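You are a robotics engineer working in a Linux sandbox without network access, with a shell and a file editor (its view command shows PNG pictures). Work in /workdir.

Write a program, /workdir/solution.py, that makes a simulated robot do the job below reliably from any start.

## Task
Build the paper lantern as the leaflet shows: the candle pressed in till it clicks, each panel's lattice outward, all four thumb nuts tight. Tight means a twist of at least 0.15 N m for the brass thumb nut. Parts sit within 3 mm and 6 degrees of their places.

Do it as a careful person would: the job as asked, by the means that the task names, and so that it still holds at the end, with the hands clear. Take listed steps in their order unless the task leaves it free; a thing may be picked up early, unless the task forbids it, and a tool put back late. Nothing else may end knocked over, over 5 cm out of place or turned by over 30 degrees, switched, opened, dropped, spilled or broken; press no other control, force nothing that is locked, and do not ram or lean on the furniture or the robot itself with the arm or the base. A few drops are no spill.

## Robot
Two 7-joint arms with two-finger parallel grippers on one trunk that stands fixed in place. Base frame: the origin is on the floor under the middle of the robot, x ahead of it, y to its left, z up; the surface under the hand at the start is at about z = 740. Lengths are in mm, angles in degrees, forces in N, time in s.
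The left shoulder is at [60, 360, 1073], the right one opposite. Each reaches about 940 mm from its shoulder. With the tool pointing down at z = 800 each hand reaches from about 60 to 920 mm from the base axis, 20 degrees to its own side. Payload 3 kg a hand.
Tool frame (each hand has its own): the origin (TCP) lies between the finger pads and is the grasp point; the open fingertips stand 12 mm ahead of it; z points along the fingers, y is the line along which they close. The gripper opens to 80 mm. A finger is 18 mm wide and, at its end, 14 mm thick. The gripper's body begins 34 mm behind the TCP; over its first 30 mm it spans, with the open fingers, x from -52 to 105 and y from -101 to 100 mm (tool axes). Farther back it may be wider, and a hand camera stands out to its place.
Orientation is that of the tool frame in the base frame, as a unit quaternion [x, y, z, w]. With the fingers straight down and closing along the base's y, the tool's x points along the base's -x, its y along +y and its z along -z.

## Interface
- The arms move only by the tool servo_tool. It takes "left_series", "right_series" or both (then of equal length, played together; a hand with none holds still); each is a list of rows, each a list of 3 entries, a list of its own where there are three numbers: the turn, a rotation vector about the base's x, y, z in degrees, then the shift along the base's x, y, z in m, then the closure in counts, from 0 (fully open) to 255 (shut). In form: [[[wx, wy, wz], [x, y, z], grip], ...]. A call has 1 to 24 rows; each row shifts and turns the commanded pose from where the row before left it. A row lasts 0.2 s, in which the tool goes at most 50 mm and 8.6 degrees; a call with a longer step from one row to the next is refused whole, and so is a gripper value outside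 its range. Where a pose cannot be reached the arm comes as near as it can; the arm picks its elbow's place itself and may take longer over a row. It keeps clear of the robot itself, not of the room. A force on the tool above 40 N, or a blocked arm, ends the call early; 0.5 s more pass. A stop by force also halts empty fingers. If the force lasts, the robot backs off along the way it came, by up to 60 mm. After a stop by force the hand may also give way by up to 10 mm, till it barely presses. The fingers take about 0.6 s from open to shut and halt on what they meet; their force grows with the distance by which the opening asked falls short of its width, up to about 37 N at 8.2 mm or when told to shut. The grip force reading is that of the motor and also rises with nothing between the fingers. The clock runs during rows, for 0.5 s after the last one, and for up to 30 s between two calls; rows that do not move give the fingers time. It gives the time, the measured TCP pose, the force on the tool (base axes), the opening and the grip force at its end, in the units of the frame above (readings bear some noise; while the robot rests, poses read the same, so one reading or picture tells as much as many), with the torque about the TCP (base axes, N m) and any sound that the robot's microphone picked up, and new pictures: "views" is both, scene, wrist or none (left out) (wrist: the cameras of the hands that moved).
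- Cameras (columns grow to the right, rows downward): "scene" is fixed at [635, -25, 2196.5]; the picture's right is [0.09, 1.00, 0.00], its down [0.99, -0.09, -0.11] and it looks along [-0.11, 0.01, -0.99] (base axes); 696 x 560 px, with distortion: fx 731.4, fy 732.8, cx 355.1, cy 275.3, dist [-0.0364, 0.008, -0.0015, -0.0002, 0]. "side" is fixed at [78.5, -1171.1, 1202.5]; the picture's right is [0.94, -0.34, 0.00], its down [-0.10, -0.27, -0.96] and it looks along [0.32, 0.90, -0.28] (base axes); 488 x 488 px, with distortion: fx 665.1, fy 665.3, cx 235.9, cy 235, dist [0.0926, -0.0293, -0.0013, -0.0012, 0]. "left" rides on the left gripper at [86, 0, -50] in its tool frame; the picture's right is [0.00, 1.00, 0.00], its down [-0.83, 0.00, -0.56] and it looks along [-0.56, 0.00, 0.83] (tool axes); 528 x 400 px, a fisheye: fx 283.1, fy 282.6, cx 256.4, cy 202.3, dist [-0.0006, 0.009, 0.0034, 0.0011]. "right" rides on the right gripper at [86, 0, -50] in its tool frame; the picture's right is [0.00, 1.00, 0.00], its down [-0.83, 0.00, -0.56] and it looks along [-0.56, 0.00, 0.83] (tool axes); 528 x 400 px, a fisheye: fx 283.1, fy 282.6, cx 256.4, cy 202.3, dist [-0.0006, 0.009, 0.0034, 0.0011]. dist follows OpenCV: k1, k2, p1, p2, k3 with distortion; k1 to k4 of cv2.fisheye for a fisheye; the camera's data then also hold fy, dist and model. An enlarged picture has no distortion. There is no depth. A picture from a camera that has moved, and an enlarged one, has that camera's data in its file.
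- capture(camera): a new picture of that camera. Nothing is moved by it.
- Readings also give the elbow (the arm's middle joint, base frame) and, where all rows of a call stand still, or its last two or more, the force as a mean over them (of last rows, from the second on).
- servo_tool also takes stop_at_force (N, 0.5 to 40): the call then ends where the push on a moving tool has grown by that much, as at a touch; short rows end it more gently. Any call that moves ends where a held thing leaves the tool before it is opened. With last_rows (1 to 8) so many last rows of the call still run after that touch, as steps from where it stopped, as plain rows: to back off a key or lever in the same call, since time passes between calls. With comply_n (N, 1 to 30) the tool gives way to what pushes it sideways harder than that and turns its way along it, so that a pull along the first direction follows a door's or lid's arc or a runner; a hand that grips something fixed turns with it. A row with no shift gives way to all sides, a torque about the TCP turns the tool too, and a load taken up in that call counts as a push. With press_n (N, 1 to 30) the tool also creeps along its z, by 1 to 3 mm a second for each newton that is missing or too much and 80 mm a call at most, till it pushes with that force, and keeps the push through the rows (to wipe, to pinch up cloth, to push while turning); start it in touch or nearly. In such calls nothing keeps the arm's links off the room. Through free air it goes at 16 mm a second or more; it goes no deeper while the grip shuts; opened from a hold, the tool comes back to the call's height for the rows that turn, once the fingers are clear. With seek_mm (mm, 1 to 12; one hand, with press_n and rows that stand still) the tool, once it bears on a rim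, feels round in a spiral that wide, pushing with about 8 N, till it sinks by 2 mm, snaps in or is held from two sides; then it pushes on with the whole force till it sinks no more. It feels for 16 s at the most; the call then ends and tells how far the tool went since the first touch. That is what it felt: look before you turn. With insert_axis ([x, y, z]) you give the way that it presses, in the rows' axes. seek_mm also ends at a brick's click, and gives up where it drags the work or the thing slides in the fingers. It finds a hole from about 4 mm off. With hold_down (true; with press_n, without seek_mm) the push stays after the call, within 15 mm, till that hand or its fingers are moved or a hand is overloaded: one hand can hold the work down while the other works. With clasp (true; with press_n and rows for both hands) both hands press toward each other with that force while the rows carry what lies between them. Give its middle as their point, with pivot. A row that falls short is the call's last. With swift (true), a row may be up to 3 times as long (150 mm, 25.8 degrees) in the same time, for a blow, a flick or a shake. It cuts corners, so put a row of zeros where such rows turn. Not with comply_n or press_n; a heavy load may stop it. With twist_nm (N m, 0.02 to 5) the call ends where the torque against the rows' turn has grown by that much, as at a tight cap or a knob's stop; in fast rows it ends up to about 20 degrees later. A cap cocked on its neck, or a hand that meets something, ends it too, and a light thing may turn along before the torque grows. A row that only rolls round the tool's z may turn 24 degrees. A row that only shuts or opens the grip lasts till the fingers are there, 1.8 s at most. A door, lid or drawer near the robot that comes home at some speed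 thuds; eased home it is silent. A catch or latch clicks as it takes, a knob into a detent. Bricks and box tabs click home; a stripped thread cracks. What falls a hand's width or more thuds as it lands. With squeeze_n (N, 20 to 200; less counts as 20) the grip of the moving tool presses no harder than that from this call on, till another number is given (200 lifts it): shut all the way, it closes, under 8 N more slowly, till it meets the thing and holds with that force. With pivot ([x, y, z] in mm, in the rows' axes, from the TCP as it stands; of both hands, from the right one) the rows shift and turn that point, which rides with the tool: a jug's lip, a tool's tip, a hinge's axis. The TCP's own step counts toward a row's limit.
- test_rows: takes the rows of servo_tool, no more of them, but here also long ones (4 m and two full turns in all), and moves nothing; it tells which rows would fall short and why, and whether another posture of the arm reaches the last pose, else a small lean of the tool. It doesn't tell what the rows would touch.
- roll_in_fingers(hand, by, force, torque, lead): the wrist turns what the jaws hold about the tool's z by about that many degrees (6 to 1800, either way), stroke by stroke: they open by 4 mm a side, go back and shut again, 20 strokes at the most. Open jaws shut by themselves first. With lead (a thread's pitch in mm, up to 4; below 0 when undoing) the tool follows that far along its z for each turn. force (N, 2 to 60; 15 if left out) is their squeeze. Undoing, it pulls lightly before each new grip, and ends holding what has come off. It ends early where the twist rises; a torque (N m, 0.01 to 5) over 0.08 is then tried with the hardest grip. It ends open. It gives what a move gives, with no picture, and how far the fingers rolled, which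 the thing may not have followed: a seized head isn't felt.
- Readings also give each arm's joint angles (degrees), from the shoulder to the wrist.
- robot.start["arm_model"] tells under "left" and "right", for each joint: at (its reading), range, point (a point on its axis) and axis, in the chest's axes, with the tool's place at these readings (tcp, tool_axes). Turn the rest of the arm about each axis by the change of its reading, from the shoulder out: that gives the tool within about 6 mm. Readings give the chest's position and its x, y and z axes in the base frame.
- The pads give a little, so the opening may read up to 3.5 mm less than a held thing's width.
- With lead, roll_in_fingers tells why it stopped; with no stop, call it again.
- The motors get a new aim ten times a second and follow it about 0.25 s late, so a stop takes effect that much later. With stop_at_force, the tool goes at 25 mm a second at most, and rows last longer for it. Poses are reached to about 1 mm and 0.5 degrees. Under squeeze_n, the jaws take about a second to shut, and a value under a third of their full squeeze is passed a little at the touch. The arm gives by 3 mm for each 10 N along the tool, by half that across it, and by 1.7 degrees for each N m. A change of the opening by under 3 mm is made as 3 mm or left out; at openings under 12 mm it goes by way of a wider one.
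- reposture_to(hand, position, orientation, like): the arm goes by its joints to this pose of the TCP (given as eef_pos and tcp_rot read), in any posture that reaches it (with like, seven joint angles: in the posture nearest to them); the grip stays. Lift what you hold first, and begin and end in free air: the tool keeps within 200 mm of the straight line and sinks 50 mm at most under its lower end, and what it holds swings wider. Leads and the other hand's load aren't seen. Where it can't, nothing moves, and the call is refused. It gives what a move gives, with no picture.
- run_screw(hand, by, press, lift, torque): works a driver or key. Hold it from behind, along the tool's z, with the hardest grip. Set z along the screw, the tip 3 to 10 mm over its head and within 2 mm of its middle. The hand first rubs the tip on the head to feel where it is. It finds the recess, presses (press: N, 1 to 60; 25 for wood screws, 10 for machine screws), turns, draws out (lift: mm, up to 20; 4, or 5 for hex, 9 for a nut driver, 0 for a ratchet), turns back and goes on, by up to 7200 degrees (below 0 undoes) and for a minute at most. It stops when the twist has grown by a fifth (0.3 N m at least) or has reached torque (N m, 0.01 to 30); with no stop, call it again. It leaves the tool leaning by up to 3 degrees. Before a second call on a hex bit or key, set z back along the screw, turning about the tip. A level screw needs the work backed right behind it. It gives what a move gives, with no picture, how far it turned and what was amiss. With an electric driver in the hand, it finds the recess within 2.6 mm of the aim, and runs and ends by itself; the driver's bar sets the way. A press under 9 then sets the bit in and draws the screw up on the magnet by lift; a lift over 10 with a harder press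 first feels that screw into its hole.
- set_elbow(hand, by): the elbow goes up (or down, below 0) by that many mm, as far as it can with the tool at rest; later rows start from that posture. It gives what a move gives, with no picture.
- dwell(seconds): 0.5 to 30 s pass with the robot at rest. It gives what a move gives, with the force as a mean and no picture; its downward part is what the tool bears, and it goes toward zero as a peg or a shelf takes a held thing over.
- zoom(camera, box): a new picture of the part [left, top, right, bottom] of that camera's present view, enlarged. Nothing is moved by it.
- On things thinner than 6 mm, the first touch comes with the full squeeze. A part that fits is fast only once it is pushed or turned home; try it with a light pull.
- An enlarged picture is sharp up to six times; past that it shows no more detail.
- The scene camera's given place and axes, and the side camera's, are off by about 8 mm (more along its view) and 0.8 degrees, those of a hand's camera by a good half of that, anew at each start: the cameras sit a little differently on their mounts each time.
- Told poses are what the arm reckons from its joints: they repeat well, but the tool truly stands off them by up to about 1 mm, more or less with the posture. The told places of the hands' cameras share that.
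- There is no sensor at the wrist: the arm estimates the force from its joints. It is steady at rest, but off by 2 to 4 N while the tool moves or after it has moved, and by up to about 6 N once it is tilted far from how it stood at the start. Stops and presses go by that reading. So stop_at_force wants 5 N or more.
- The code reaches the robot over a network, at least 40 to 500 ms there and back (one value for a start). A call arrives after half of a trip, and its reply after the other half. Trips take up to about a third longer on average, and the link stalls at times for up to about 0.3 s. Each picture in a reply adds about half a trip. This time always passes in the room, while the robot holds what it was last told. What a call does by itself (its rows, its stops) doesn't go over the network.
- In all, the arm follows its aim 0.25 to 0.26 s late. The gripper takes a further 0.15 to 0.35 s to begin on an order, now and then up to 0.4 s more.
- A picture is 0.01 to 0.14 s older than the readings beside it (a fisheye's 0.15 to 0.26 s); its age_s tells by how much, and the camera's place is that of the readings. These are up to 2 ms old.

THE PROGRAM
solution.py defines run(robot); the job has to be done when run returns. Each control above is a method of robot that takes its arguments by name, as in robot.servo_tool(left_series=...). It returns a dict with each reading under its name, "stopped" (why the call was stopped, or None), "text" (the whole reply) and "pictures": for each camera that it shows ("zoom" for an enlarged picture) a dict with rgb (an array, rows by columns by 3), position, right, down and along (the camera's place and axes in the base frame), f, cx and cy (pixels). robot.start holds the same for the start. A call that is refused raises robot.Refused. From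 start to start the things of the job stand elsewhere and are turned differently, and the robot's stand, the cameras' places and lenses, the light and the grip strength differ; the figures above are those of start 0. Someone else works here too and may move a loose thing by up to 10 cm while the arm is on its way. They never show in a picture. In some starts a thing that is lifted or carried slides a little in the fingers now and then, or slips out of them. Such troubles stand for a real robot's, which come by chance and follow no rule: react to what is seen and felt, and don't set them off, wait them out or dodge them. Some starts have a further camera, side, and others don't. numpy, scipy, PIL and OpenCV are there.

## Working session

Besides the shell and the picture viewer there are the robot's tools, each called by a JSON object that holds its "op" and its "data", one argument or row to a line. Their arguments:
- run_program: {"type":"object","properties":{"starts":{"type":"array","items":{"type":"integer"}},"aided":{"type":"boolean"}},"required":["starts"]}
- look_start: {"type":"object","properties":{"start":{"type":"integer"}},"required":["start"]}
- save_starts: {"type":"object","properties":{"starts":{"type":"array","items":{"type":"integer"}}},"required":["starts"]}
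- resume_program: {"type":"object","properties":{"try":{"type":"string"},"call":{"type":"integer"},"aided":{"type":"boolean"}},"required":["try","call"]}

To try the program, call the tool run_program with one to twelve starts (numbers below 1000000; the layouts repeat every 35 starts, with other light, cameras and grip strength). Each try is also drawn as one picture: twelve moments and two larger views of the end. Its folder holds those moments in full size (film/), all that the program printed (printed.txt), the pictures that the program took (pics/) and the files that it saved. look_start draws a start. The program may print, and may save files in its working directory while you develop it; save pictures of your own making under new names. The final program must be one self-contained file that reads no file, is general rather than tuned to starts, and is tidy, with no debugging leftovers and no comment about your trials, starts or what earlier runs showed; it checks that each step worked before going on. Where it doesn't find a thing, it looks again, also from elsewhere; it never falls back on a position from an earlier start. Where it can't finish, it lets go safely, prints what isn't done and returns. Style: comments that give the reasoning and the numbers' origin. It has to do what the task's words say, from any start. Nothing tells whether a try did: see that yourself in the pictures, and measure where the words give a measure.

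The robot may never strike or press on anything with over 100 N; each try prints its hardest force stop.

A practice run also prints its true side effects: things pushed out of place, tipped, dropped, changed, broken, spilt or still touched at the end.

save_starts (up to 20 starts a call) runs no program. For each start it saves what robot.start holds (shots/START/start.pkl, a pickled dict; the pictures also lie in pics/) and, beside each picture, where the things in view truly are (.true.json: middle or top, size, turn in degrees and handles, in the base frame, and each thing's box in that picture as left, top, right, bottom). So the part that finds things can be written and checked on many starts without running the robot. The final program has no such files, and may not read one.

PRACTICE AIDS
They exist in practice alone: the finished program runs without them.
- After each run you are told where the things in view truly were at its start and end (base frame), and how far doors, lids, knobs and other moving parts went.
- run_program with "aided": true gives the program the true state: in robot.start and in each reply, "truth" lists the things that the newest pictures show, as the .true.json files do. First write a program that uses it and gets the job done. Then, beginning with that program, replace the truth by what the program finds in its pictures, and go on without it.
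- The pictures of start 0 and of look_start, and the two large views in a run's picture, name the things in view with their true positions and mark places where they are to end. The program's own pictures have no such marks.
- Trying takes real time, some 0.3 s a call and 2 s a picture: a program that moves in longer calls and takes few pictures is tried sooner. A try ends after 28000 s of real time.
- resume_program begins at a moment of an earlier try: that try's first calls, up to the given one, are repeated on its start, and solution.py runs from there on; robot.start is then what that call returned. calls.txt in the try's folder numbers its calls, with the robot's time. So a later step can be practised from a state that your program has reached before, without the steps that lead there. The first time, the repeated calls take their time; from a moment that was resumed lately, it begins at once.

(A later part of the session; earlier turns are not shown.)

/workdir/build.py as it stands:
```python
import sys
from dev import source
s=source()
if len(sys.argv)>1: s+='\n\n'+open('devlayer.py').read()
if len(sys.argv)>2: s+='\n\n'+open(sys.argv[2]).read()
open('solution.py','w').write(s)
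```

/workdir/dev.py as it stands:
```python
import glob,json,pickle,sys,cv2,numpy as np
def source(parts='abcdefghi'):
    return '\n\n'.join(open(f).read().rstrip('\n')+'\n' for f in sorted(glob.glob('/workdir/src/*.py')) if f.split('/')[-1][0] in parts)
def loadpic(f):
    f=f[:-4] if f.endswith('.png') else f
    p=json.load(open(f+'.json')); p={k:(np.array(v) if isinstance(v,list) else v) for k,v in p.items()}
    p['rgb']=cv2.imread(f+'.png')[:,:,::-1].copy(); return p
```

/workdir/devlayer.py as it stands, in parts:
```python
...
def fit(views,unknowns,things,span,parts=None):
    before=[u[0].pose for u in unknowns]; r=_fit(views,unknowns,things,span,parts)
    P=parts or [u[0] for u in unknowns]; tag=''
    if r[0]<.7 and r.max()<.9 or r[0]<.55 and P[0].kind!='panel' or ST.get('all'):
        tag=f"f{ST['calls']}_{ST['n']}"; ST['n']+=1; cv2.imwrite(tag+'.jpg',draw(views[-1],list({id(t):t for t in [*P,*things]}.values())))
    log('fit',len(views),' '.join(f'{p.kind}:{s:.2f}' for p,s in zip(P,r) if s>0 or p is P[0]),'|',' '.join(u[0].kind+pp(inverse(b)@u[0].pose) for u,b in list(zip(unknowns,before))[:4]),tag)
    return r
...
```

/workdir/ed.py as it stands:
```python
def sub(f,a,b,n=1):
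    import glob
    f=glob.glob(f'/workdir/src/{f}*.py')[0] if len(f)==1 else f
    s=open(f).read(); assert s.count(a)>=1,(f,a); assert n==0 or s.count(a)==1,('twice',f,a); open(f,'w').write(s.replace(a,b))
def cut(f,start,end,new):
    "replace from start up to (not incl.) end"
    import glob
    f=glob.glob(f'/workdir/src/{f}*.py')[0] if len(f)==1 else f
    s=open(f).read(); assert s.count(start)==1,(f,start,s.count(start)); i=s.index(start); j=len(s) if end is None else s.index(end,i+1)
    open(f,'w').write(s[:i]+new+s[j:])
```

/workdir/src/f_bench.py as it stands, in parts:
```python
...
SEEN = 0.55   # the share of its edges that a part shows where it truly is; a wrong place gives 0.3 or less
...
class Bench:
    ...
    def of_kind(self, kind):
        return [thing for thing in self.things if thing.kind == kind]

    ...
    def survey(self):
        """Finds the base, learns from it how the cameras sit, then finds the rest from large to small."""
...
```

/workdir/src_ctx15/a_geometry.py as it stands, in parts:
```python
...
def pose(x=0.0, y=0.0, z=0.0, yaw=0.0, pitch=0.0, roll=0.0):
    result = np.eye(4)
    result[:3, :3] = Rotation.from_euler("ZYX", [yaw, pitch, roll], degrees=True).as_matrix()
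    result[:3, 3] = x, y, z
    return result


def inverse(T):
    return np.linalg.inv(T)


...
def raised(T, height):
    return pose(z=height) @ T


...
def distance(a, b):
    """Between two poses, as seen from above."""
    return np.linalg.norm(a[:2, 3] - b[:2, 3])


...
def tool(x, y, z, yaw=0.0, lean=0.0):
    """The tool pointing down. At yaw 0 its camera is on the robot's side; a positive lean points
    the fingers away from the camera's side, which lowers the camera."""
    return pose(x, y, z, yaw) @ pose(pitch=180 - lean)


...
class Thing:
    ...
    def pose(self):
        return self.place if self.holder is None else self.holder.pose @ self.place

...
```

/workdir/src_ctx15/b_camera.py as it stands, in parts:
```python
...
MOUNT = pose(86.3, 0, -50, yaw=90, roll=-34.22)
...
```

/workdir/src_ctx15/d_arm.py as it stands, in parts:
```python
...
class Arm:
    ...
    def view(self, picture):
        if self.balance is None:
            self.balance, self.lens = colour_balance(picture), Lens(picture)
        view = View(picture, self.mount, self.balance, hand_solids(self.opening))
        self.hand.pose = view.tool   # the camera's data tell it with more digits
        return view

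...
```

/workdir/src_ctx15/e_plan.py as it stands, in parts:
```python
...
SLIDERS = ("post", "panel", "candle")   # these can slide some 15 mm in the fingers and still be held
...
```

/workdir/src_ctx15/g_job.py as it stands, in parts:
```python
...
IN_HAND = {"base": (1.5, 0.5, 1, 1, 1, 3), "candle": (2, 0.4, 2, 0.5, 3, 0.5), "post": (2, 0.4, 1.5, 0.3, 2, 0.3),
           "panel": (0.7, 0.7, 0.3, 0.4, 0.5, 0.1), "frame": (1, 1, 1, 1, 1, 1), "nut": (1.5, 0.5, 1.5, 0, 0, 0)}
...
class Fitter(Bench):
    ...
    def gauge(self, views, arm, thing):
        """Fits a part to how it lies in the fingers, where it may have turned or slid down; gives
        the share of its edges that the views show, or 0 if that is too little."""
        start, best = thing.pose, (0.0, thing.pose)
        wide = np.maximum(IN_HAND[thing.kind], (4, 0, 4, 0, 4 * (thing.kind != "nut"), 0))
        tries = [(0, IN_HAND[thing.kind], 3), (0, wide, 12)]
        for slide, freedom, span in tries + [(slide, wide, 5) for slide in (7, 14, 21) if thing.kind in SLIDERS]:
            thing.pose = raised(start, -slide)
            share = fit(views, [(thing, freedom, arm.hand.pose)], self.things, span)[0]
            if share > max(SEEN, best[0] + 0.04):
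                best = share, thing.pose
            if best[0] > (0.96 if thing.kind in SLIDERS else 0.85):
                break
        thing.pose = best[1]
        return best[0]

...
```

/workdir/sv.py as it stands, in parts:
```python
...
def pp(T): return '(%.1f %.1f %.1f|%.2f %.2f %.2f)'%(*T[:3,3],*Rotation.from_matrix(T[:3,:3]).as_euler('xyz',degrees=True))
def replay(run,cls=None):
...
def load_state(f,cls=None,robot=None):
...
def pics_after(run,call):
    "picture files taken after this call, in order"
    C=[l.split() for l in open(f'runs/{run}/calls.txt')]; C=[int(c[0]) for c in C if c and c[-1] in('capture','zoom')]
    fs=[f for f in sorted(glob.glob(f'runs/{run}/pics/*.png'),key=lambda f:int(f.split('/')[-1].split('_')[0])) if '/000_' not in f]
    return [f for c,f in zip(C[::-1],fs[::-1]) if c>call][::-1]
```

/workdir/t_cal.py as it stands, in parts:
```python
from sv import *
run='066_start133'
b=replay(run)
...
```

```bash
cd /workdir && cat src/e_plan.py
```

```text
# ---------------------------------------------------------------------------------------------
# Choosing grips and ways
# ---------------------------------------------------------------------------------------------

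CLEAR_HEIGHT = 948.0   # the lantern with a nut standing on a stud reaches up to 939
SLIDERS = ("post", "panel", "candle")   # these can slide some 15 mm in the fingers and still be held


def hand_boxes(opening):
    """The hand as boxes in the tool frame (x, |y| and z, each from and to), as measured in
    pictures. All but the fingers carry a margin of 4 mm."""
    inner = opening / 2
    return np.array([
        [-9.5, 9.5, inner, inner + 15, -5, 10.5], [-6, 6, inner, inner + 15, 10, 12],   # fingertips
        [-11, 11, inner, inner + 19, -10, -5], [-12, 12, inner, inner + 28, -34, -10],  # fingers
        [-21, 21, 0, 105, -110, -33], [-30, 30, 0, 105, -110, -43],                     # body
        [70, 99, 0, 17, -110, -47], [28, 113, 0, 17, -110, -67],                        # camera
        [-57, -28, 0, 34, -110, -41],                                                   # plug
        [-68, 68, 0, 68, -270, -106]])                                                  # wrist


def box_gaps(points, boxes):
    """From the nearest of these points to the nearest of these boxes; 0 inside."""
    outside = np.maximum(boxes[:, None, 0::2] - points, points - boxes[:, None, 1::2]).clip(0)
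    return np.sqrt((outside ** 2).sum(-1).min(initial=1e6))


def room(arm, T, opening, obstacles):
    """How far the hand and the forearm keep off the obstacles at this pose; 0 if they touch them
    or the table."""
    boxes = hand_boxes(opening)
    extremes = np.stack([boxes[:, 0:2], boxes[:, [3, 3]] * [-1, 1], boxes[:, 4:6]], 1) * T[2, :3, None]
    lowest = T[2, 3] + extremes.min(2).sum(1).min()
    if lowest < TABLE + 1:
        return 0.0
    obstacles = obstacles[obstacles[:, 2] > lowest - 25]
    wrist, toward_elbow = arm.forearm(T)
    along = np.clip((obstacles - wrist) @ toward_elbow, 0, FOREARM)
    forearm = np.linalg.norm(obstacles - wrist - np.outer(along, toward_elbow), axis=1).min(initial=1e3) - 75
    fork = cdist(arm.fork(T), obstacles[obstacles[:, 2] > wrist[2] - 150]).min(initial=1e3) - arm.fork_radius
    local = apply(inverse(T), obstacles[np.linalg.norm(obstacles - T[:3, 3], axis=1) < 300])
    local[:, 1] = np.abs(local[:, 1])
    return max(0.0, min(forearm, fork, box_gaps(local, boxes)))


def column_room(arm, T, opening, obstacles, straight=25):
    """The least room on the way up from this pose, whose first part has to be straight."""
    if not (arm.reaches(T) and arm.reaches(raised(T, straight))):
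        return 0.0
    least = np.inf
    for height in (0, 15, 35, 60, 90, 130, 180):
        least = min(least, room(arm, arm.pulled_in(raised(T, height)), opening, obstacles))
        if least == 0:
            break
    return least


def load_room(load, T, obstacles):
    """How far the box around a thing keeps off the obstacles when the thing is at this pose."""
    corners = np.concatenate([solid.corners for solid in load.solids])
    near = obstacles[np.linalg.norm(obstacles - T[:3, 3], axis=1) < 200]
    return box_gaps(apply(inverse(T), near), np.c_[corners.min(0), corners.max(0)].reshape(1, 6))


def route(arm, start, goal, opening, obstacles, load=None, grip=None):
    """A clear way up, across and down, or None. load: what is held, with the tool at grip in its frame."""
    hang, floors = 35.0, [CLEAR_HEIGHT]
    slack = 2.4 if load is not None and load.kind in SLIDERS else 1
    if load is not None:
        corners = apply(inverse(load.pose @ grip), load.corners())
        hang = max(12.0, *(T[2, 3] - apply(T, corners)[:, 2].min() for T in (start, goal)))
        floors = [TABLE + 45, TABLE + 110, CLEAR_HEIGHT]   # what is carried low cannot fall far
    inward = -arm.outward(between(start, goal, 0.5))
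    aside = unit(goal[:2, 3] - start[:2, 3])[::-1] * [1, -1]
    for floor in floors:
        up, over = (raised(T, max(floor + hang - T[2, 3], 0)) for T in (start, goal))
        rising, sinking = (line(a, b) if a[2, 3] != b[2, 3] else [] for a, b in ((start, up), (over, goal)))
        margin = 0 if floor == CLEAR_HEIGHT else 12
        for bulge in (0 * inward, 70 * inward, 60 * aside, -60 * aside, 150 * inward):
            middle = arm.across(up, over, bulge)
            way = [arm.pulled_in(T) for T in rising + middle + sinking]
            margins = [0] * len(rising) + [margin] * len(middle) + [0] * len(sinking)
            if all(room(arm, T, opening, obstacles) > least
                   and (load is None or load_room(load, T @ inverse(grip), obstacles) > 2 + least * slack)
                   for T, least in zip(way, margins)):
                return way
    return None


class Grip:
    """A tool pose in a part's frame, the part's width there, and what speaks against this grip.
    The hand may come down that far aside, wide open; the jaws then draw the part to their middle."""

    def __init__(self, place, width, cost, aside=0.0):
        self.place, self.start, self.width, self.cost = place, place @ pose(y=aside), width, cost
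        self.opening = 80.0 if aside else width + 14 if width > 5 else 12.5   # the panels stand close together


def grips(width, places, yaws, leans, frame=np.eye(4), cost=0.0):
    """Leaning, and gripping off the first place, are for where nothing else reaches."""
    return [Grip(frame @ tool(*place, yaw, lean), width,
                 cost + abs(lean) / 8 + np.linalg.norm(np.subtract(place, places[0])) / 25)
            for place in places for yaw in yaws for lean in leans]


def with_off_centre(choices):
    """For a part so near to something tall that the hand has no room right over it."""
    return choices + [Grip(grip.place, grip.width, grip.cost + 5, side * (35 - grip.width / 2))
                      for grip in choices for side in (-1, 1)]


def both_ways(*angles):
    return [0] + [sign * angle for angle in angles for sign in (-1, 1)]


ALL_ROUND = range(0, 360, 15)
LYING = pose(z=18, pitch=90) @ pose(z=-CANDLE_LENGTH / 2)   # the candle on its side, seen from the table
# The fingertips stand 12 mm ahead of the TCP: these heights keep them 3 mm off what lies below.
GRIPS = {
    "base": [grip for lean in both_ways(10, 20)   # by the cup, which is so low that all its height is needed
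             for grip in grips(44, [(0, 0, BASE_TOP + 12.5 + abs(lean) / 8)], ALL_ROUND, [lean])],
    "post": grips(20, [(0, 0, POST_LENGTH - 8)], (0, 90, 180, 270), both_ways(8, 16, 24, 32, 40)),
    # A deep grip is the safer one. The camera has to look past the panel's end, to see its lower corner.
    "panel": [grip for depth, cost in ((15, 0), (9, 1.5), (4.5, 4)) for grip in
              grips(4.5, [(x, 0, PANEL_HEIGHT - depth) for x in both_ways(15, 30)], (0, 180), both_ways(8, 16, 24, 32), cost=cost)
              if abs((grip.place @ MOUNT)[0, 3]) > 70],
    "frame": [grip for side in (0, 90, 180, 270) for grip in
              grips(26, [(x, 62, 15.5) for x in both_ways(20)], (0, 180), both_ways(10, 20), pose(yaw=side))],
    "nut": grips(23, [(0, 0, 15), (0, 0, 18.5)], ALL_ROUND, [0]),   # upright, to be turned about the tool's axis
    # Taken at a slant while it lies, the candle comes upright at the opposite slant.
    "candle": [Grip(tool(-1, 0, 35, 0, lean), 36, abs(lean - 45) / 8) for lean in (45, 40, 50)]
    + grips(36, [(0, 0, 42)], range(0, 360, 30), both_ways(20), cost=2),   # if it has landed on its foot
}
# For merely moving a part to a better place. Beside the posts the hand may have room only along
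# the candle; it is then taken by its ends, above the wick.
ANY_GRIPS = {
    "nut": grips(23, [(0, 0, 16)], ALL_ROUND, both_ways(10, 20, 30))
    + [Grip(pose(yaw=yaw) @ tool(-7 * np.sign(lean), 0, 17, 0, lean), 23, abs(lean) / 8 + 1)   # with the very tips
       for yaw in ALL_ROUND for lean in (30, -30, -36, -42)],
    "candle": [Grip(inverse(LYING) @ pose(x, 0, 18, roll=roll) @ tool(0, 0, 0, yaw, lean) @ pose(z=-1 - abs(roll) / 6),
                    36, abs(lean) / 8 + abs(x) / 8 + abs(roll) / 5)
               for x in both_ways(17) for roll in both_ways(12, 24) for yaw in (0, 180) for lean in both_ways(15, 30, 42)]
    + [Grip(inverse(LYING) @ pose(z=18) @ tool(0, 0, 0, yaw, lean) @ pose(z=-15.5), CANDLE_LENGTH, 3 + abs(lean) / 8)
       for yaw in (90, 270) for lean in both_ways(15, 30, 42)],
    "frame": GRIPS["frame"],
    "post": [grip for side in (0, 90, 180, 270) for grip in
             grips(20, [(z, 0, 6) for z in (65, 35, 95, 5, 120)], (0, 180), both_ways(15, 30), pose(yaw=side, pitch=-90))],
}
# A fallen post is taken at a slant, like the candle, and by the side that is up.
UPRIGHTING = [Grip(pose(yaw=side) @ tool(-lean / 7, 0, POST_LENGTH - 18, 0, lean), 20, lean / 20)
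              for side in (0, 90, 180, 270) for lean in (0, 20, 32, 45, 50)]
TIPPING = (-46, 32)   # the leans at which the plug and the camera just clear the table
# Heights over its seat at which a part is lined up: just over where it first meets anything.
# A post may have slid; a panel has to pass the studs' tips first, then the tops of the grooves.
LINE_UP = {"candle": (28,), "post": (44, 24), "panel": (158, 134), "frame": (27,), "nut": (16,)}


def grips_as_it_lies(nut, leans):
    """Grips across a nut's flange, however it lies. With the tool at a slant the fingers stay a
    little short, so that their tips still clear the table when the slant is reversed."""
    axis, middle = nut.pose[:3, 2], apply(nut.pose, (0, 0, 10.5))
    yaws = range(0, 360, 20) if abs(axis[2]) > 0.7 else np.degrees(np.arctan2(axis[1], axis[0])) + np.array([0, 180])
    floor = nut.corners()[:, 2].min()
    return [Grip(inverse(nut.pose) @ pose(*middle[:2], floor, yaw) @ tool(-4 * np.sign(lean), 0, 16, 0, lean), 23, abs(lean) / 20)
            for yaw in yaws for lean in leans]


class Seat(Thing):
    """Where a part is to go, in the lantern, a stand or on the table, and what speaks against this place."""

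    def __init__(self, place, holder=None, cost=0.0):
        super().__init__("seat", place, holder, [])
        self.cost = cost
        self.in_lantern = holder is not None and holder.kind == "base"

    def heights(self, kind):
        return LINE_UP[kind] if self.in_lantern or kind == "post" else (25,)

    def taking(self, thing, grip):
        return self


class TiltedSeat(Seat):
    """Its place is that of the tool: the part is set on the table below, as it then hangs."""

    def taking(self, thing, grip):
        place = self.place @ inverse(grip.place)
        lowest = min(apply(place, solid.corners)[:, 2].min() for solid in thing.solids)
        if tilt_of(place) < tilt_of(thing.pose) - 65:
            return Seat(raised(place, TABLE - lowest), cost=self.cost)
        return None


def plans_for(arm, thing, choices, seats, obstacles, tried):
    """Ways (cost, grip, seat) in which this arm can take the thing and set it down. A grip that has
    been tried on it counts as worse."""
    plans = []
    costs = {grip: grip.cost + 1.2 * tried.count((arm, thing, grip)) for grip in choices}
    for grip in sorted(choices, key=costs.get):
        if plans and costs[grip] > min(plan[0] for plan in plans):
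            break
        start = thing.pose @ grip.start
        start_room = column_room(arm, start, grip.opening, obstacles)
        for seat in filter(None, [seat.taking(thing, grip) for seat in seats if start_room > 0]):
            end = seat.pose @ grip.place
            end_room = column_room(arm, end, grip.opening, obstacles, seat.heights(thing.kind)[0])
            if end_room > 0:
                # Room counts most; then a short way for the last joint, well within its range. A wrist
                # that is all but straight follows badly.
                turns = np.array([arm.wrist_turn(start), arm.wrist_turn(end)]) + 40
                strain = np.ptp(turns) / 300 + (np.abs(turns) / 400 + (np.abs(turns) - 100).clip(0) / 80).sum()
                strain += sum(max(15 - arm.wrist_bend(T), 0) for T in (start, end)) / 10
                plans.append((costs[grip] + seat.cost + 5 / (1 + start_room) + 5 / (1 + end_room) + strain, grip, seat))
    return plans
```

```bash
cd /workdir && sed -n 46,54p runs/066_start125/calls.txt | cut -c1-300; grep -n "CUP_RIM\s*=\|BASE_TOP\s*=\|BASE_TOP," src/a_geometry.py; cat runs/066_start125/printed.txt | head; grep -h -c "passed its limit" runs/06[26]_start*/log.txt | tr '\n' ' '; grep -h -B1 "passed its limit" runs/0[56]*_start*/log.txt | grep -v '^--' | sed 's/  */ /g' | cut -c1-150 | head -60
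```

```text
46 112.1 s zoom
47 116.0 s servo_tool
48 117.2 s servo_tool
49 117.5 s capture
50 120.6 s servo_tool
51 124.6 s servo_tool
52 129.5 s servo_tool
53 129.7 s test_rows
54 131.1 s servo_tool
130:BASE_TOP = 30.0
131:CUP_RIM = 41.0
146:    "base": [box(DARK, 150, 150, (0, BASE_TOP)), drum(BRASS, 44.5, (BASE_TOP, CUP_RIM))]
Setback: the fingers met something on their way to the base
The lantern is built.
real 2387s cpu 132s sim 1708s calls 631
0 0 0 0 0 0 0 0 0 0 0 2 0 0 0 1 0 0 0 0 0 0 0 0  378 1695 sink_to left (360.9 111.1 749.1|117.5 0.0 180.0) 6 => 3.20
 379 1697 touch stopped in row 5 ( stopped in row 5 (left hand): the force on the tool passed its limit at 40 N (the readings are from after the stop)
 303 585 steer 2 miss [0.32 0.15 0.6 ] lag [ 0.32 -0.44 0.81] q7 -95.9 -95 stretch 448
 305 589 STOP stopped in row 1 (left hand): the force on the tool passed its limit at 40 N (the readings are from after the stop); the commanded pose 
 9 1434 STOP stopped in row 9 (right hand): the force on the tool passed its limit at 70 N (the readings are from after the stop); the commanded pose 
 61 134 fit 1 base:0.91 | base(0.0 -0.0 -0.7|-0.0 0.0 0.0) 
 62 136 touch stopped in row 8 ( stopped in row 8 (left hand): the force on the tool passed its limit at 40 N (the readings are from after the stop); 
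 465 964 shut 22.7 34.8
 467 966 STOP stopped in row 1 (right hand): the force on the tool passed its limit at 40 N (the readings are from after the stop); the commanded pose
 49 117 fit 1 base:0.94 | base(0.7 -0.2 -0.4|-0.1 0.0 0.0) 
 50 121 touch stopped in row 8 ( stopped in row 8 (right hand): the force on the tool passed its limit at 40 N (the readings are from after the stop);
```

```bash
cd /workdir && for f in $(grep -l "limit at 70" runs/*/log.txt); do echo $f; grep -B6 -A2 "limit at 70" $f | sed 's/  */ /g' | cut -c1-200; done | head -40; grep -n -B12 -A6 "passed its limit" runs/062_start121/log.txt | sed -n 20,45p | sed 's/  */ /g' | cut -c1-200
```

```text
runs/061_start108/log.txt
 9 1434 STOP stopped in row 9 (right hand): the force on the tool passed its limit at 70 N (the readings are from after the stop); the commanded pose is now the measured one heard None
--
468- 441 804 > tighten right nut(469.8 124.3 914.0|52.8 0.0 0.0)
469- 442 847 roll None 720.0 5 [469.6, 123.8, 935.4] F [-0.1, -0.1, 1.7] T [-0.01, -0.05, -0.21] None
470- 443 847 fit 1 nut:0.91 frame:0.27 | base(2.1 1.3 0.0|-0.0 0.0 0.0) nut(0.4 0.3 -1.5|-0.0 0.0 0.0) 
471- 447 855 steer 1 miss [ 0.45 0.01 -0.8 ] lag [ 0.7 1.12 -0.4 ] q7 -76.8 -85 stretch 552
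472- 448 898 roll None 720.0 5 [469.3, 123.7, 929.2] F [0.7, 1.6, -0.1] T [-0.24, 0.06, -0.02] None
473- 449 898 fit 1 nut:0.92 frame:0.83 | base(-1.1 0.3 0.0|0.2 0.0 0.0) nut(-0.3 0.8 -1.1|0.2 0.0 0.0) 
474- 452 905 steer 1 miss [ 0.25 0.2 -0.6 ] lag [-0.39 -0.2 0.3 ] q7 -73.8 -85 stretch 550
475- 453 950 roll None 720.0 5 [469.3, 123.2, 928.7] F [1.1, 0.9, 0.3] T [-0.06, -0.04, -0.02] None
476- 454 950 fit 1 nut:0.95 frame:0.82 | base(-0.2 -0.3 0.0|0.3 0.0 0.0) nut(0.0 0.2 -0.9|0.3 0.0 0.0) 
477- 457 957 steer 1 miss [ 0.03 -0.25 0.3 ] lag [ 0.07 -0.5 -0.6 ] q7 -73.0 -85 stretch 550
478- 464 963 twist_in_steps right 7 => 0.08
479- 465 964 shut 22.7 34.8
480: 467 966 STOP stopped in row 1 (right hand): the force on the tool passed its limit at 40 N (the readings are from after the stop); the commanded pose is now the measured one heard None
481- 476 973 twist_in_steps right 11 => 0.02
482- 477 974 bears_twist right nut(468.8 125.2 913.6|53.3 0.0 0.0) => False
483- 478 992 roll the twist at the wrist rose to the torque asked for 110.0 3 [470.8, 125.3, 931.5] F [1.6, 1.5, 0.7] T [-0.08, -0.12, -0.09] None
484- 479 992 fit 1 nut:0.90 frame:0.26 | base(-1.2 -0.6 0.0|-0.3 0.0 0.0) nut(0.4 -2.7 -0.8|-0.3 0.0 0.0) 
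485- 485 1003 steer 3 miss [ 0.07 0.16 -0.3 ] lag [0.28 0.72 0.47] q7 -75.7 -85 stretch 551
486- 492 1008 twist_in_steps right 7 => -0.01
```

```bash
cd /workdir && cat src/h_flat.py
```

```text
# ---------------------------------------------------------------------------------------------
# Picking up a panel that lies flat
# ---------------------------------------------------------------------------------------------
# It is wider than the fingers open. So it is shoved over the table till a short edge lies at
# something that can back it. One fingertip then pushes the opposite edge, swings it up by friction,
# and lets it tip back onto the other finger.
# A patch is the level pose under a panel's middle, with its x along the panel's length.

HALF_PANEL = np.array([PANEL_HEIGHT / 2, 54.5])
SHOVE_OPENING = 40.0
SHOVE_RADIUS = 90.0   # before fingers that far apart, a panel follows curves of 60 mm and more
SCOOP_GRIPS = grips(4.5, [(x, 0, PANEL_HEIGHT - 15) for x in both_ways(15)], (0, 180), [0])


def swing(angle, slack=0.0):
    """The pushing fingertip's outer edge, as seen from the backing, with the panel at this angle.
    To keep the edge under load, the backing is driven off by 10 mm while the panel is still low;
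    later its foot sticks, and the arm's give provides the push. Rolled early, the tip mostly gets
    under the edge, which is safer still; the other finger just clears the table for that."""
    foot, length = np.interp(angle, (0, 30), (-4, -10)), np.interp(angle, (0, 45), (PANEL_HEIGHT, PANEL_HEIGHT - 2.5))
    edge = apply(pose(foot, pitch=-angle), (length + slack, 0, 1.1))
    return pose(*edge, pitch=np.interp(angle, (0, 20, 50, 68), (0, 30, 32, 45)))


# The swing; the fingertip, 14 mm thick, draws back and off the edge; the fingers go to where they grip.
SCOOP = [swing(angle) for angle in range(0, 77, 4)] + [
    swing(76, 8), swing(76, 8) @ pose(-15), pose(-10, pitch=38) @ pose(-14 - SHOVE_OPENING / 2, 0, PANEL_HEIGHT - 29)]


def patch_of(panel):
    across, along = panel.pose[:3, 0], panel.pose[:3, 2]
    yaw = np.degrees(np.arctan2(along[1], along[0]) if abs(along[2]) < abs(across[2]) else np.arctan2(across[0], -across[1]))
    return pose(*panel.middle()[:2], TABLE, yaw)


def shoves(patch, edge, points):
    """The ways (lists of patches) in which a panel can be shoved past these points by this edge:
    round a curve and then straight on. One that lies on something must not get farther onto it."""
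    start, half = patch @ pose(yaw=edge), (HALF_PANEL if edge % 180 == 0 else HALF_PANEL[::-1]) - 1.5

    def overlaps(T, runs):
        x, y, _ = apply(inverse(T), points).T
        return (np.abs(x[np.abs(y) < half[1], None] - runs) < half[0]).sum(0)

    most, runs, back = 1.2 * overlaps(start, [0])[0], np.arange(0, 250, 8), pose(yaw=-edge)
    for side in (-1, 1):
        centre, curve = pose(y=side * SHOVE_RADIUS), []
        for turn in range(0, 61, 5):
            curve.append(start @ centre @ pose(yaw=side * turn) @ inverse(centre))
            counts = overlaps(curve[-1], runs)
            free = np.cumprod(counts <= most).sum()
            if not free:
                break
            way = [T @ back for T in curve + [curve[-1] @ pose(run) for run in runs[1:free]]]
            for k in {0, 5, 11, 18, free - 1} if turn or side > 0 else []:
                if k < free and counts[k] == 0 and k + turn > 0:
                    yield way[:len(curve) + k]


def scoop_ways(patch, backing):
    """The tool's way for each grip whose pad is opposite to where the panel meets the backing."""
    for end in (0, 180):
        x, y, _ = apply(inverse(patch @ pose(yaw=end)), backing).T
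        ahead = (np.abs(y) < HALF_PANEL[1]) & (x > 0)
        nearest = x[ahead].min(initial=1e3)
        if nearest < HALF_PANEL[0] + 12:
            met, foot = -y[ahead & (x < nearest + 2)], patch @ pose(yaw=end) @ pose(nearest, yaw=180)
            for grip in SCOOP_GRIPS:
                if met.min() - 6 < grip.place[0, 3] < met.max() + 6:
                    hold = pose(14 + SHOVE_OPENING / 2, 0, 12 - grip.place[2, 3], 90) @ grip.place
                    yield grip, [foot @ T @ hold for T in (pose(nearest + HALF_PANEL[0] + 6, 0, 1.1), *SCOOP)]


class Scooper(Fitter):
    def __init__(self, robot):
        super().__init__(robot)
        self.panels_sorted = False   # whether it is known which face of each bears the lattice

    def has_room(self, arm, way, obstacles):
        """For a hand that goes this way and then rises."""
        return (column_room(arm, way[-1], SHOVE_OPENING, obstacles) > 1
                and all(arm.reaches(T) and room(arm, T, SHOVE_OPENING, obstacles) > 1 for T in way[::max(1, len(way) // 6)]))

    def backings(self):
        """What may be driven off a little. The stands must end within 50 mm of where they were."""
        return [thing for thing in self.things if thing.kind in ("base", "frame")
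                or (thing.kind.endswith("stand") and distance(thing.pose, thing.home) < 25)]

    def scoop_for(self, panel, patch, backing, holds, obstacles):
        """The arm, grip and way that scoop a panel up from this patch, or None. holds: the arms and
        grips with which it can be set down again."""
        options = [(self.tried.count((arm, panel, grip)) + grip.cost + abs(arm.wrist_turn(way[0]) + 45) / 200, arm, grip, way)
                   for grip, way in scoop_ways(patch, backing) for arm in self.arms if (arm, grip) in holds]
        return next(((arm, grip, way) for _, arm, grip, way in sorted(options, key=lambda option: option[0])
                     if self.has_room(arm, way[:1], obstacles) and self.has_room(arm, way, obstacles)), None)

    def pushers(self, patch, surface, edge, obstacles):
        """With which arm, from where, and at which place over the patch the tool can shove by this
        edge. The hand may lean over the panel; leaning back, the fingertips would climb onto it."""
        x, _, z = apply(pose(yaw=-edge), surface).T
        height = max(z[x < x.mean()].min() - 1.5, 2.6)
        arms = self.arms[::-self.nearest_arm(patch).side]
        for lean, offset, yaw, arm in product((0, 15, 30), (0, -18, 18), (180, 0), arms):
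            place = pose(x.min(), offset, height, pitch=lean) @ tool(-9.5, 0, 10.5, yaw)
            start = patch @ pose(yaw=edge) @ pose(-5) @ place
            if self.has_room(arm, [start], obstacles) and room(arm, start, SHOVE_OPENING, apply(patch, surface)) > 0:
                yield arm, start, pose(yaw=edge) @ place

    def first_shove(self, panel, can_scoop, obstacles):
        """Of up to three shoves after which the panel can be scooped up: the arm, its way, and the
        patch where the first ends. The search goes on from the patches that lie most freely."""
        start = patch_of(panel)
        points = np.r_[obstacles, grid_at(TABLE)[ndimage.binary_dilation(self.table) & ~self.table]]
        points = points[np.linalg.norm(points[:, :2] - start[:2, 3], axis=1) < 550]
        flat = np.array([(*HALF_PANEL * corner, 0) for corner in CORNERS])

        def shove_for(patches, pushers):
            ways = ((arm, [first] + [patch @ place for patch in patches]) for arm, first, place in pushers)
            return next(((arm, way, patches[-1]) for arm, way in ways if self.has_room(arm, way, obstacles)), None)

        states, seen = [(start, apply(inverse(start) @ panel.pose, panel.edge_points), None)], set()
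        for left in (2, 1, 0):
            moves = []
            for (patch, surface, first), edge in product(states, (0, 90, 180, 270)):
                pushers = list(self.pushers(patch, surface, edge, obstacles))
                moves += [(patches, pushers, first) for patches in (shoves(patch, edge, points) if pushers else [])]
            for patches, pushers, first in sorted(moves, key=lambda move: len(move[0])):
                shove = can_scoop(patches[-1]) and shove_for(patches, pushers)
                if shove:
                    return first or shove
            states = []
            for patches, pushers, first in sorted(moves, key=lambda move: -cdist([move[0][-1][:3, 3]], points).min()):
                key = (*np.round(patches[-1][:2, 3] / 35), round(yaw_of(patches[-1]) / 25))
                shove = len(states) < 15 * left and key not in seen and shove_for(patches, pushers)
                if shove:
                    seen.add(key)
                    states.append((patches[-1], flat, first or shove))
        raise NoWay("the fallen panel can't be got at")

    def skim(self, arm, way, gap):
        """Feels for the table, then goes the way with the fingertips that far over it; tells whether
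        it came to its end."""
        self.use(arm).open_to(SHOVE_OPENING)
        self.go(arm, arm.pulled_in(raised(way[0], 45)))
        arm.steer_to(raised(way[0], 14), tolerance=0.7)
        rise = max(arm.sink_to(raised(way[0], -4), 6) - 4 + gap, -2.5)
        if rise > 3:
            return False
        way = [arm.aim] + [raised(T, rise) for T in way]
        return not arm.follow([T for a, b in zip(way, way[1:]) for T in line(a, b, 5)], stop_at_force=25)

    def stand_panel_up(self, panel):
        """Into a slot of its stand, or one shove nearer to that."""
        stand, = self.of_kind("panel stand")
        self.panels_sorted = False
        slots = self.vacant("panel", [place @ pose(yaw=yaw) for place in PANEL_SLOTS for yaw in (0, 180)], stand)
        if tilt_of(panel.pose) > 90:   # it is the same either end up
            panel.place = panel.place @ pose(z=PANEL_HEIGHT, pitch=180)
        if tilt_of(panel.pose) < 55:
            with suppress(NoWay):
                self.carry([panel], GRIPS["panel"], slots)
                return
        obstacles = self.obstacles(panel)
        holds = {(arm, grip): seat for arm in self.arms for grip in SCOOP_GRIPS for seat in slots(arm, panel)
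                 if column_room(arm, seat.pose @ grip.place, grip.opening, obstacles) > 0}
        backing = self.surfaces(self.backings())
        can_scoop = partial(self.scoop_for, panel, backing=backing[backing[:, 2] < TABLE + 4], holds=holds, obstacles=obstacles)
        scoop = None if panel.aloft or tilt_of(panel.pose) < 55 else can_scoop(patch_of(panel))
        if scoop:
            self.scoop_up(panel, *scoop, holds[scoop[:2]])
            return
        arm, way, end = self.first_shove(panel, can_scoop, obstacles)
        self.miss(panel)
        panel.place = pose(*end[:2, 3])
        self.skim(arm, way, 1.2)
        arm.travel(line(arm.aim, pose(*-4 * unit(way[-1][:3, 3] - way[-2][:3, 3])) @ arm.aim))

    def scoop_up(self, panel, arm, grip, way, seat):
        self.tried.append((arm, panel, grip))
        self.miss(panel)
        if self.skim(arm, way, -0.6):
            arm.open_to(0, squeeze_n=200)
        if not 2.5 < arm.opening < grip.width + 3.5:
            arm.open_to(SHOVE_OPENING)
            raise Setback("the fallen panel did not come up")
        panel.holder, panel.place, panel.aloft = arm.hand, inverse(grip.place), False
        self.grip, self.origin, panel.seats = grip, seat, [seat]
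        backing = min(self.backings(), key=lambda thing: cdist([panel.pose[:3, 3]], apply(thing.pose, thing.edge_points)).min())
        arm.travel(line(arm.aim, arm.aim @ pose(z=-25), 8))
        self.find_again(arm, backing)
        self.put(arm, panel, seat)
        self.release(arm, panel, seat)
```

```bash
cd /workdir && diff -r src_ctx15 src | head -70; echo ------; head -30 runs/061_start108/log.txt | sed 's/  */ /g' | cut -c1-260; cat runs/061_start108/printed.txt | tail -8 | cut -c1-300; ls runs/061_start108 | head -20
```

```text
diff -r src_ctx15/f_bench.py src/f_bench.py
207c207
<             arm.own_view = view = arm.zoom(fingertips(arm.hand.pose, arm.opening).corners(), 20)
---
>             arm.own_view = view = arm.zoom(fingertips(arm.hand.pose, arm.opening).corners(), 25)
209c209,215
<             if fit([view], [(arm.mount, (4, 4, 4, 0, 0, 1), np.eye(4))], [], 12, [arm.tips])[0] > 0.8:
---
>             fits = []
>             # From a first guess that is far off, the pads' other facets pass for the edges sought.
>             for across, along in product((0, -5, 5), (0, -8, 8, -16, 16)):
>                 arm.mount.pose = MOUNT @ pose(across, 0, along)
>                 fits.append((fit([view], [(arm.mount, (4, 4, 4, 0, 0, 1), np.eye(4))], [], 12, [arm.tips])[0], arm.mount.pose))
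>             share, arm.mount.pose = max(fits, key=lambda entry: entry[0])
>             if share > SURE:
diff -r src_ctx15/i_lantern.py src/i_lantern.py
311,312c311
<             if arm.wound_up():
<                 self.park(arm)
---
>         self.ease_arms()
315a315,321
>             self.ease_arms()
> 
>     def ease_arms(self):
>         """While the hands are empty: unwinding an arm takes it high up, and its load with it."""
>         for arm in self.arms:
>             if arm.wound_up():
>                 self.park(arm)
------
 9 1434 STOP stopped in row 9 (right hand): the force on the tool passed its limit at 70 N (the readings are from after the stop); the commanded pose is now the measured one heard None
[-30.5, 57.3, 31.7, 73.5, -40.0, 12.1, -170.3]
-200 695 [-38.0, 62.9, 44.7, 71.9, -37.9, 17.2, -188.7] [-0.1  0.5  0. ] every row is in reach
-210 700 [-42.4, 68.8, 54.8, 69.1, -35.9, 24.0, -205.6] [-0.3 -0.   0.2] every row is in reach
-220 709 [-47.6, 95.7, 94.7, 60.6, -77.5, 49.2, -208.4] [-0.2  0.  -0. ] right hand would fall short: row 1, 2, 3 (row 1: joint 2, 7 at its end (1 is at the shoulder); short by 61.0 mm and 1.0 degrees; another posture of the arm reaches the last pose)
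-230 723 [-47.4, 98.8, 99.5, 60.6, -82.2, 52.0, -208.7] [-0.3  0.1 -9.5] right hand would fall short: row 1, 2, 3 (row 1: joint 2, 7 at its end (1 is at the shoulder); short by 80.0 mm and 0.0 degrees; another posture of the arm reaches the last pose)
-240 741 [-47.4, 98.8, 99.5, 60.5, -82.2, 52.0, -208.7] [ -0.2   0.1 -19.5] right hand would fall short: row 1, 2, 3 (row 1: joint 2, 7 at its end (1 is at the shoulder); short by 71.0 mm and 1.0 degrees; another posture of the arm reaches the last pose)
[-43.2, 90.2, 64.3, 60.6, -71.3, 21.5, -188.1] (915.4 -452.4 827.4|19.1 -46.3 179.0) (915.4 -452.4 827.4|19.1 -46.3 179.0)
calls.txt
film
film.png
log.txt
pics
printed.txt
solution.py
```

```bash
cd /workdir && python3 - <<'E'
from ed import *
sub('e','BASE_TOP + 12.5 + abs(lean) / 8','BASE_TOP + 13 + abs(lean) / 8')
cut('g','''        start, best = thing.pose, (0.0, thing.pose)
        wide =''','''            if share > max(SEEN, best[0] + 0.04):''','''        kind, hand, start, best = thing.kind, arm.hand.pose, thing.pose, (0.0, thing.pose)
        wide = np.maximum(IN_HAND[kind], (4, 0, 4, 0, 4 * (kind != "nut"), 0))
        guesses = [(start, IN_HAND[kind], 3), (start, wide, 12)]
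        guesses += [(raised(start, -slide), wide, 5) for slide in (7, 14, 21) if kind in SLIDERS]
        guesses += [(hand @ pose(pitch=turn) @ inverse(hand) @ start, wide, 12) for turn in (-20, 20) if kind == "panel"]
        for thing.pose, freedom, span in guesses:
            share = fit(views, [(thing, freedom, hand)], self.things, span)[0]
''')
sub('g','if best[0] > (0.96 if thing.kind in SLIDERS else 0.85):','if best[0] > (0.96 if kind in SLIDERS else 0.85):')
E
ls runs/066_start128/*.pkl | tr '\n' ' '; grep -n -E "grasp  left panel|> fit_panel" runs/066_start128/log.txt | sed 's/  */ /g' | cut -c1-170 | head; grep -n -A12 "class Thing" src/a_geometry.py | head -60
```

```text
runs/066_start128/state470.pkl runs/066_start128/step125.pkl runs/066_start128/step160.pkl runs/066_start128/step183.pkl runs/066_start128/step213.pkl runs/066_start128/step241.pkl runs/066_start128/step334.pkl runs/066_start128/step371.pkl runs/066_start128/step400.pkl runs/066_start128/step42.pkl runs/066_start128/step429.pkl runs/066_start128/step455.pkl runs/066_start128/step482.pkl runs/066_start128/step506.pkl runs/066_start128/step569.pkl runs/066_start128/step638.pkl runs/066_start128/step699.pkl runs/066_start128/step87.pkl 251: 241 447 > fit_panel 
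259: 249 464 > grasp left panel(742.0 252.7 748.0|-74.7 -0.0 -2.0) grip(-15.0 0.0 114.0|180.0 0.0 180.0)c0.6
381: 334 594 > fit_panel 
384: 338 600 > grasp left panel(741.6 252.9 748.0|-74.6 0.0 1.4) grip(0.0 0.0 114.0|180.0 0.0 180.0)c0.0
424: 371 648 > fit_panel 
427: 375 654 > grasp left panel(625.8 221.2 748.0|-74.6 0.0 1.8) grip(-15.0 0.0 114.0|180.0 0.0 180.0)c0.6
449: 400 690 > fit_panel 
452: 404 695 > grasp left panel(702.7 241.7 748.0|-74.3 0.0 1.8) grip(0.0 0.0 124.5|180.0 0.0 180.0)c4.0
478: 429 733 > fit_panel 
481: 433 739 > grasp left panel(663.7 230.5 748.0|-74.2 0.0 1.5) grip(-15.0 0.0 114.0|180.0 0.0 180.0)c0.6
163:class Thing:
164-    """A part at a pose. One that sits in another (its holder) moves with that one; its home is
165-    the middle of its play there."""
166-
167-    def __init__(self, kind, place, holder=None, solids=None):
168-        self.kind, self.place, self.home, self.holder = kind, place, place, holder
169-        self.aloft = False   # it has come to rest on or against something
170-        self.seats = []      # where it is looked for first, should it be missed
171-        self.solids = SHAPES[kind] if solids is None else solids
172-        self.edge_points = np.concatenate([np.empty((0, 3))] + [solid.edge_points for solid in self.solids])
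173-        self.edge_tangents = np.concatenate([np.empty((0, 3))] + [solid.edge_tangents for solid in self.solids])
174-
175-    @property
```

```bash
cd /workdir && cat > t_g128.py <<'E'
from sv import *
run='066_start128'
for call in (271,273,275,277):
    b=load_state(f'runs/{run}/step241.pkl'); a=b.arms[1]; a.opening=4.3
    fs=pics_after(run,call)[:2]; V=[a.view(loadpic(f)) for f in fs]
    p=min(b.of_kind('panel'),key=lambda t:distance(t.pose,pose(742,252.7,748)))
    p.holder,p.place=a.hand,inverse(tool(-15,0,114,0))
    for yaw in (0,180):
        p.place=inverse(tool(-15,0,114,yaw)); s=b.gauge(V,a,p); print(call,fs[0][-13:],yaw,round(s,2),pp(p.pose))
E
python3 t_g128.py
```

```text
271 /308_zoom.png 0 0.9 (359.9 20.0 971.5|0.16 -22.64 -117.81)
271 /308_zoom.png 180 0.0 (396.4 88.3 959.7|-0.12 -1.27 62.11)
273 /310_zoom.png 0 0.92 (360.0 20.2 971.2|0.17 -22.56 -117.81)
273 /310_zoom.png 180 0.0 (396.3 88.5 959.6|-0.10 -1.28 62.11)
275 /312_zoom.png 0 0.92 (360.0 20.2 971.2|0.16 -22.56 -117.81)
275 /312_zoom.png 180 0.0 (396.3 88.5 959.6|-0.10 -1.28 62.11)
277 /314_zoom.png 0 0.91 (360.0 20.3 971.4|0.18 -22.58 -117.81)
277 /314_zoom.png 180 0.0 (396.3 88.5 959.5|-0.10 -1.28 62.11)
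```

```bash
cd /workdir && cat > t_cal2.py <<'E'
from sv import *
b=replay('066_start133'); b.chart0=b.chart
try: b.survey()
except (Setback,IndexError) as e: print('stop',e)
print(b.calibrated,[pp(inverse(MOUNT)@a.mount.pose) for a in b.arms],[(t.kind,pp(t.pose)) for t in b.things if t.holder is None])
E
python3 t_cal2.py; python3 build.py dev; cp -r src src_ctx16
```

```text
True ['(-4.6 3.5 14.9|-0.58 -0.00 0.40)', '(0.6 4.4 7.8|-0.63 -0.42 0.25)'] [('base', '(617.1 -43.7 740.0|0.00 0.00 -13.52)'), ('post stand', '(790.1 -190.5 740.0|0.00 0.00 5.59)'), ('panel stand', '(712.2 164.2 740.0|0.00 0.00 -51.97)'), ('frame', '(749.3 422.3 740.0|0.00 0.00 6.01)'), ('candle', '(636.1 -240.1 758.0|36.81 90.00 0.00)'), ('nut', '(886.5 -70.6 740.0|0.00 0.00 -7.21)'), ('nut', '(883.4 -252.5 740.0|0.00 0.00 -8.19)'), ('nut', '(700.4 -334.9 740.0|0.00 0.00 6.77)'), ('nut', '(522.4 -446.6 740.0|0.00 0.00 -4.63)')]
<sys>:0: UserWarning: Gimbal lock detected. Setting third angle to zero since it is not possible to uniquely determine all angles.
```

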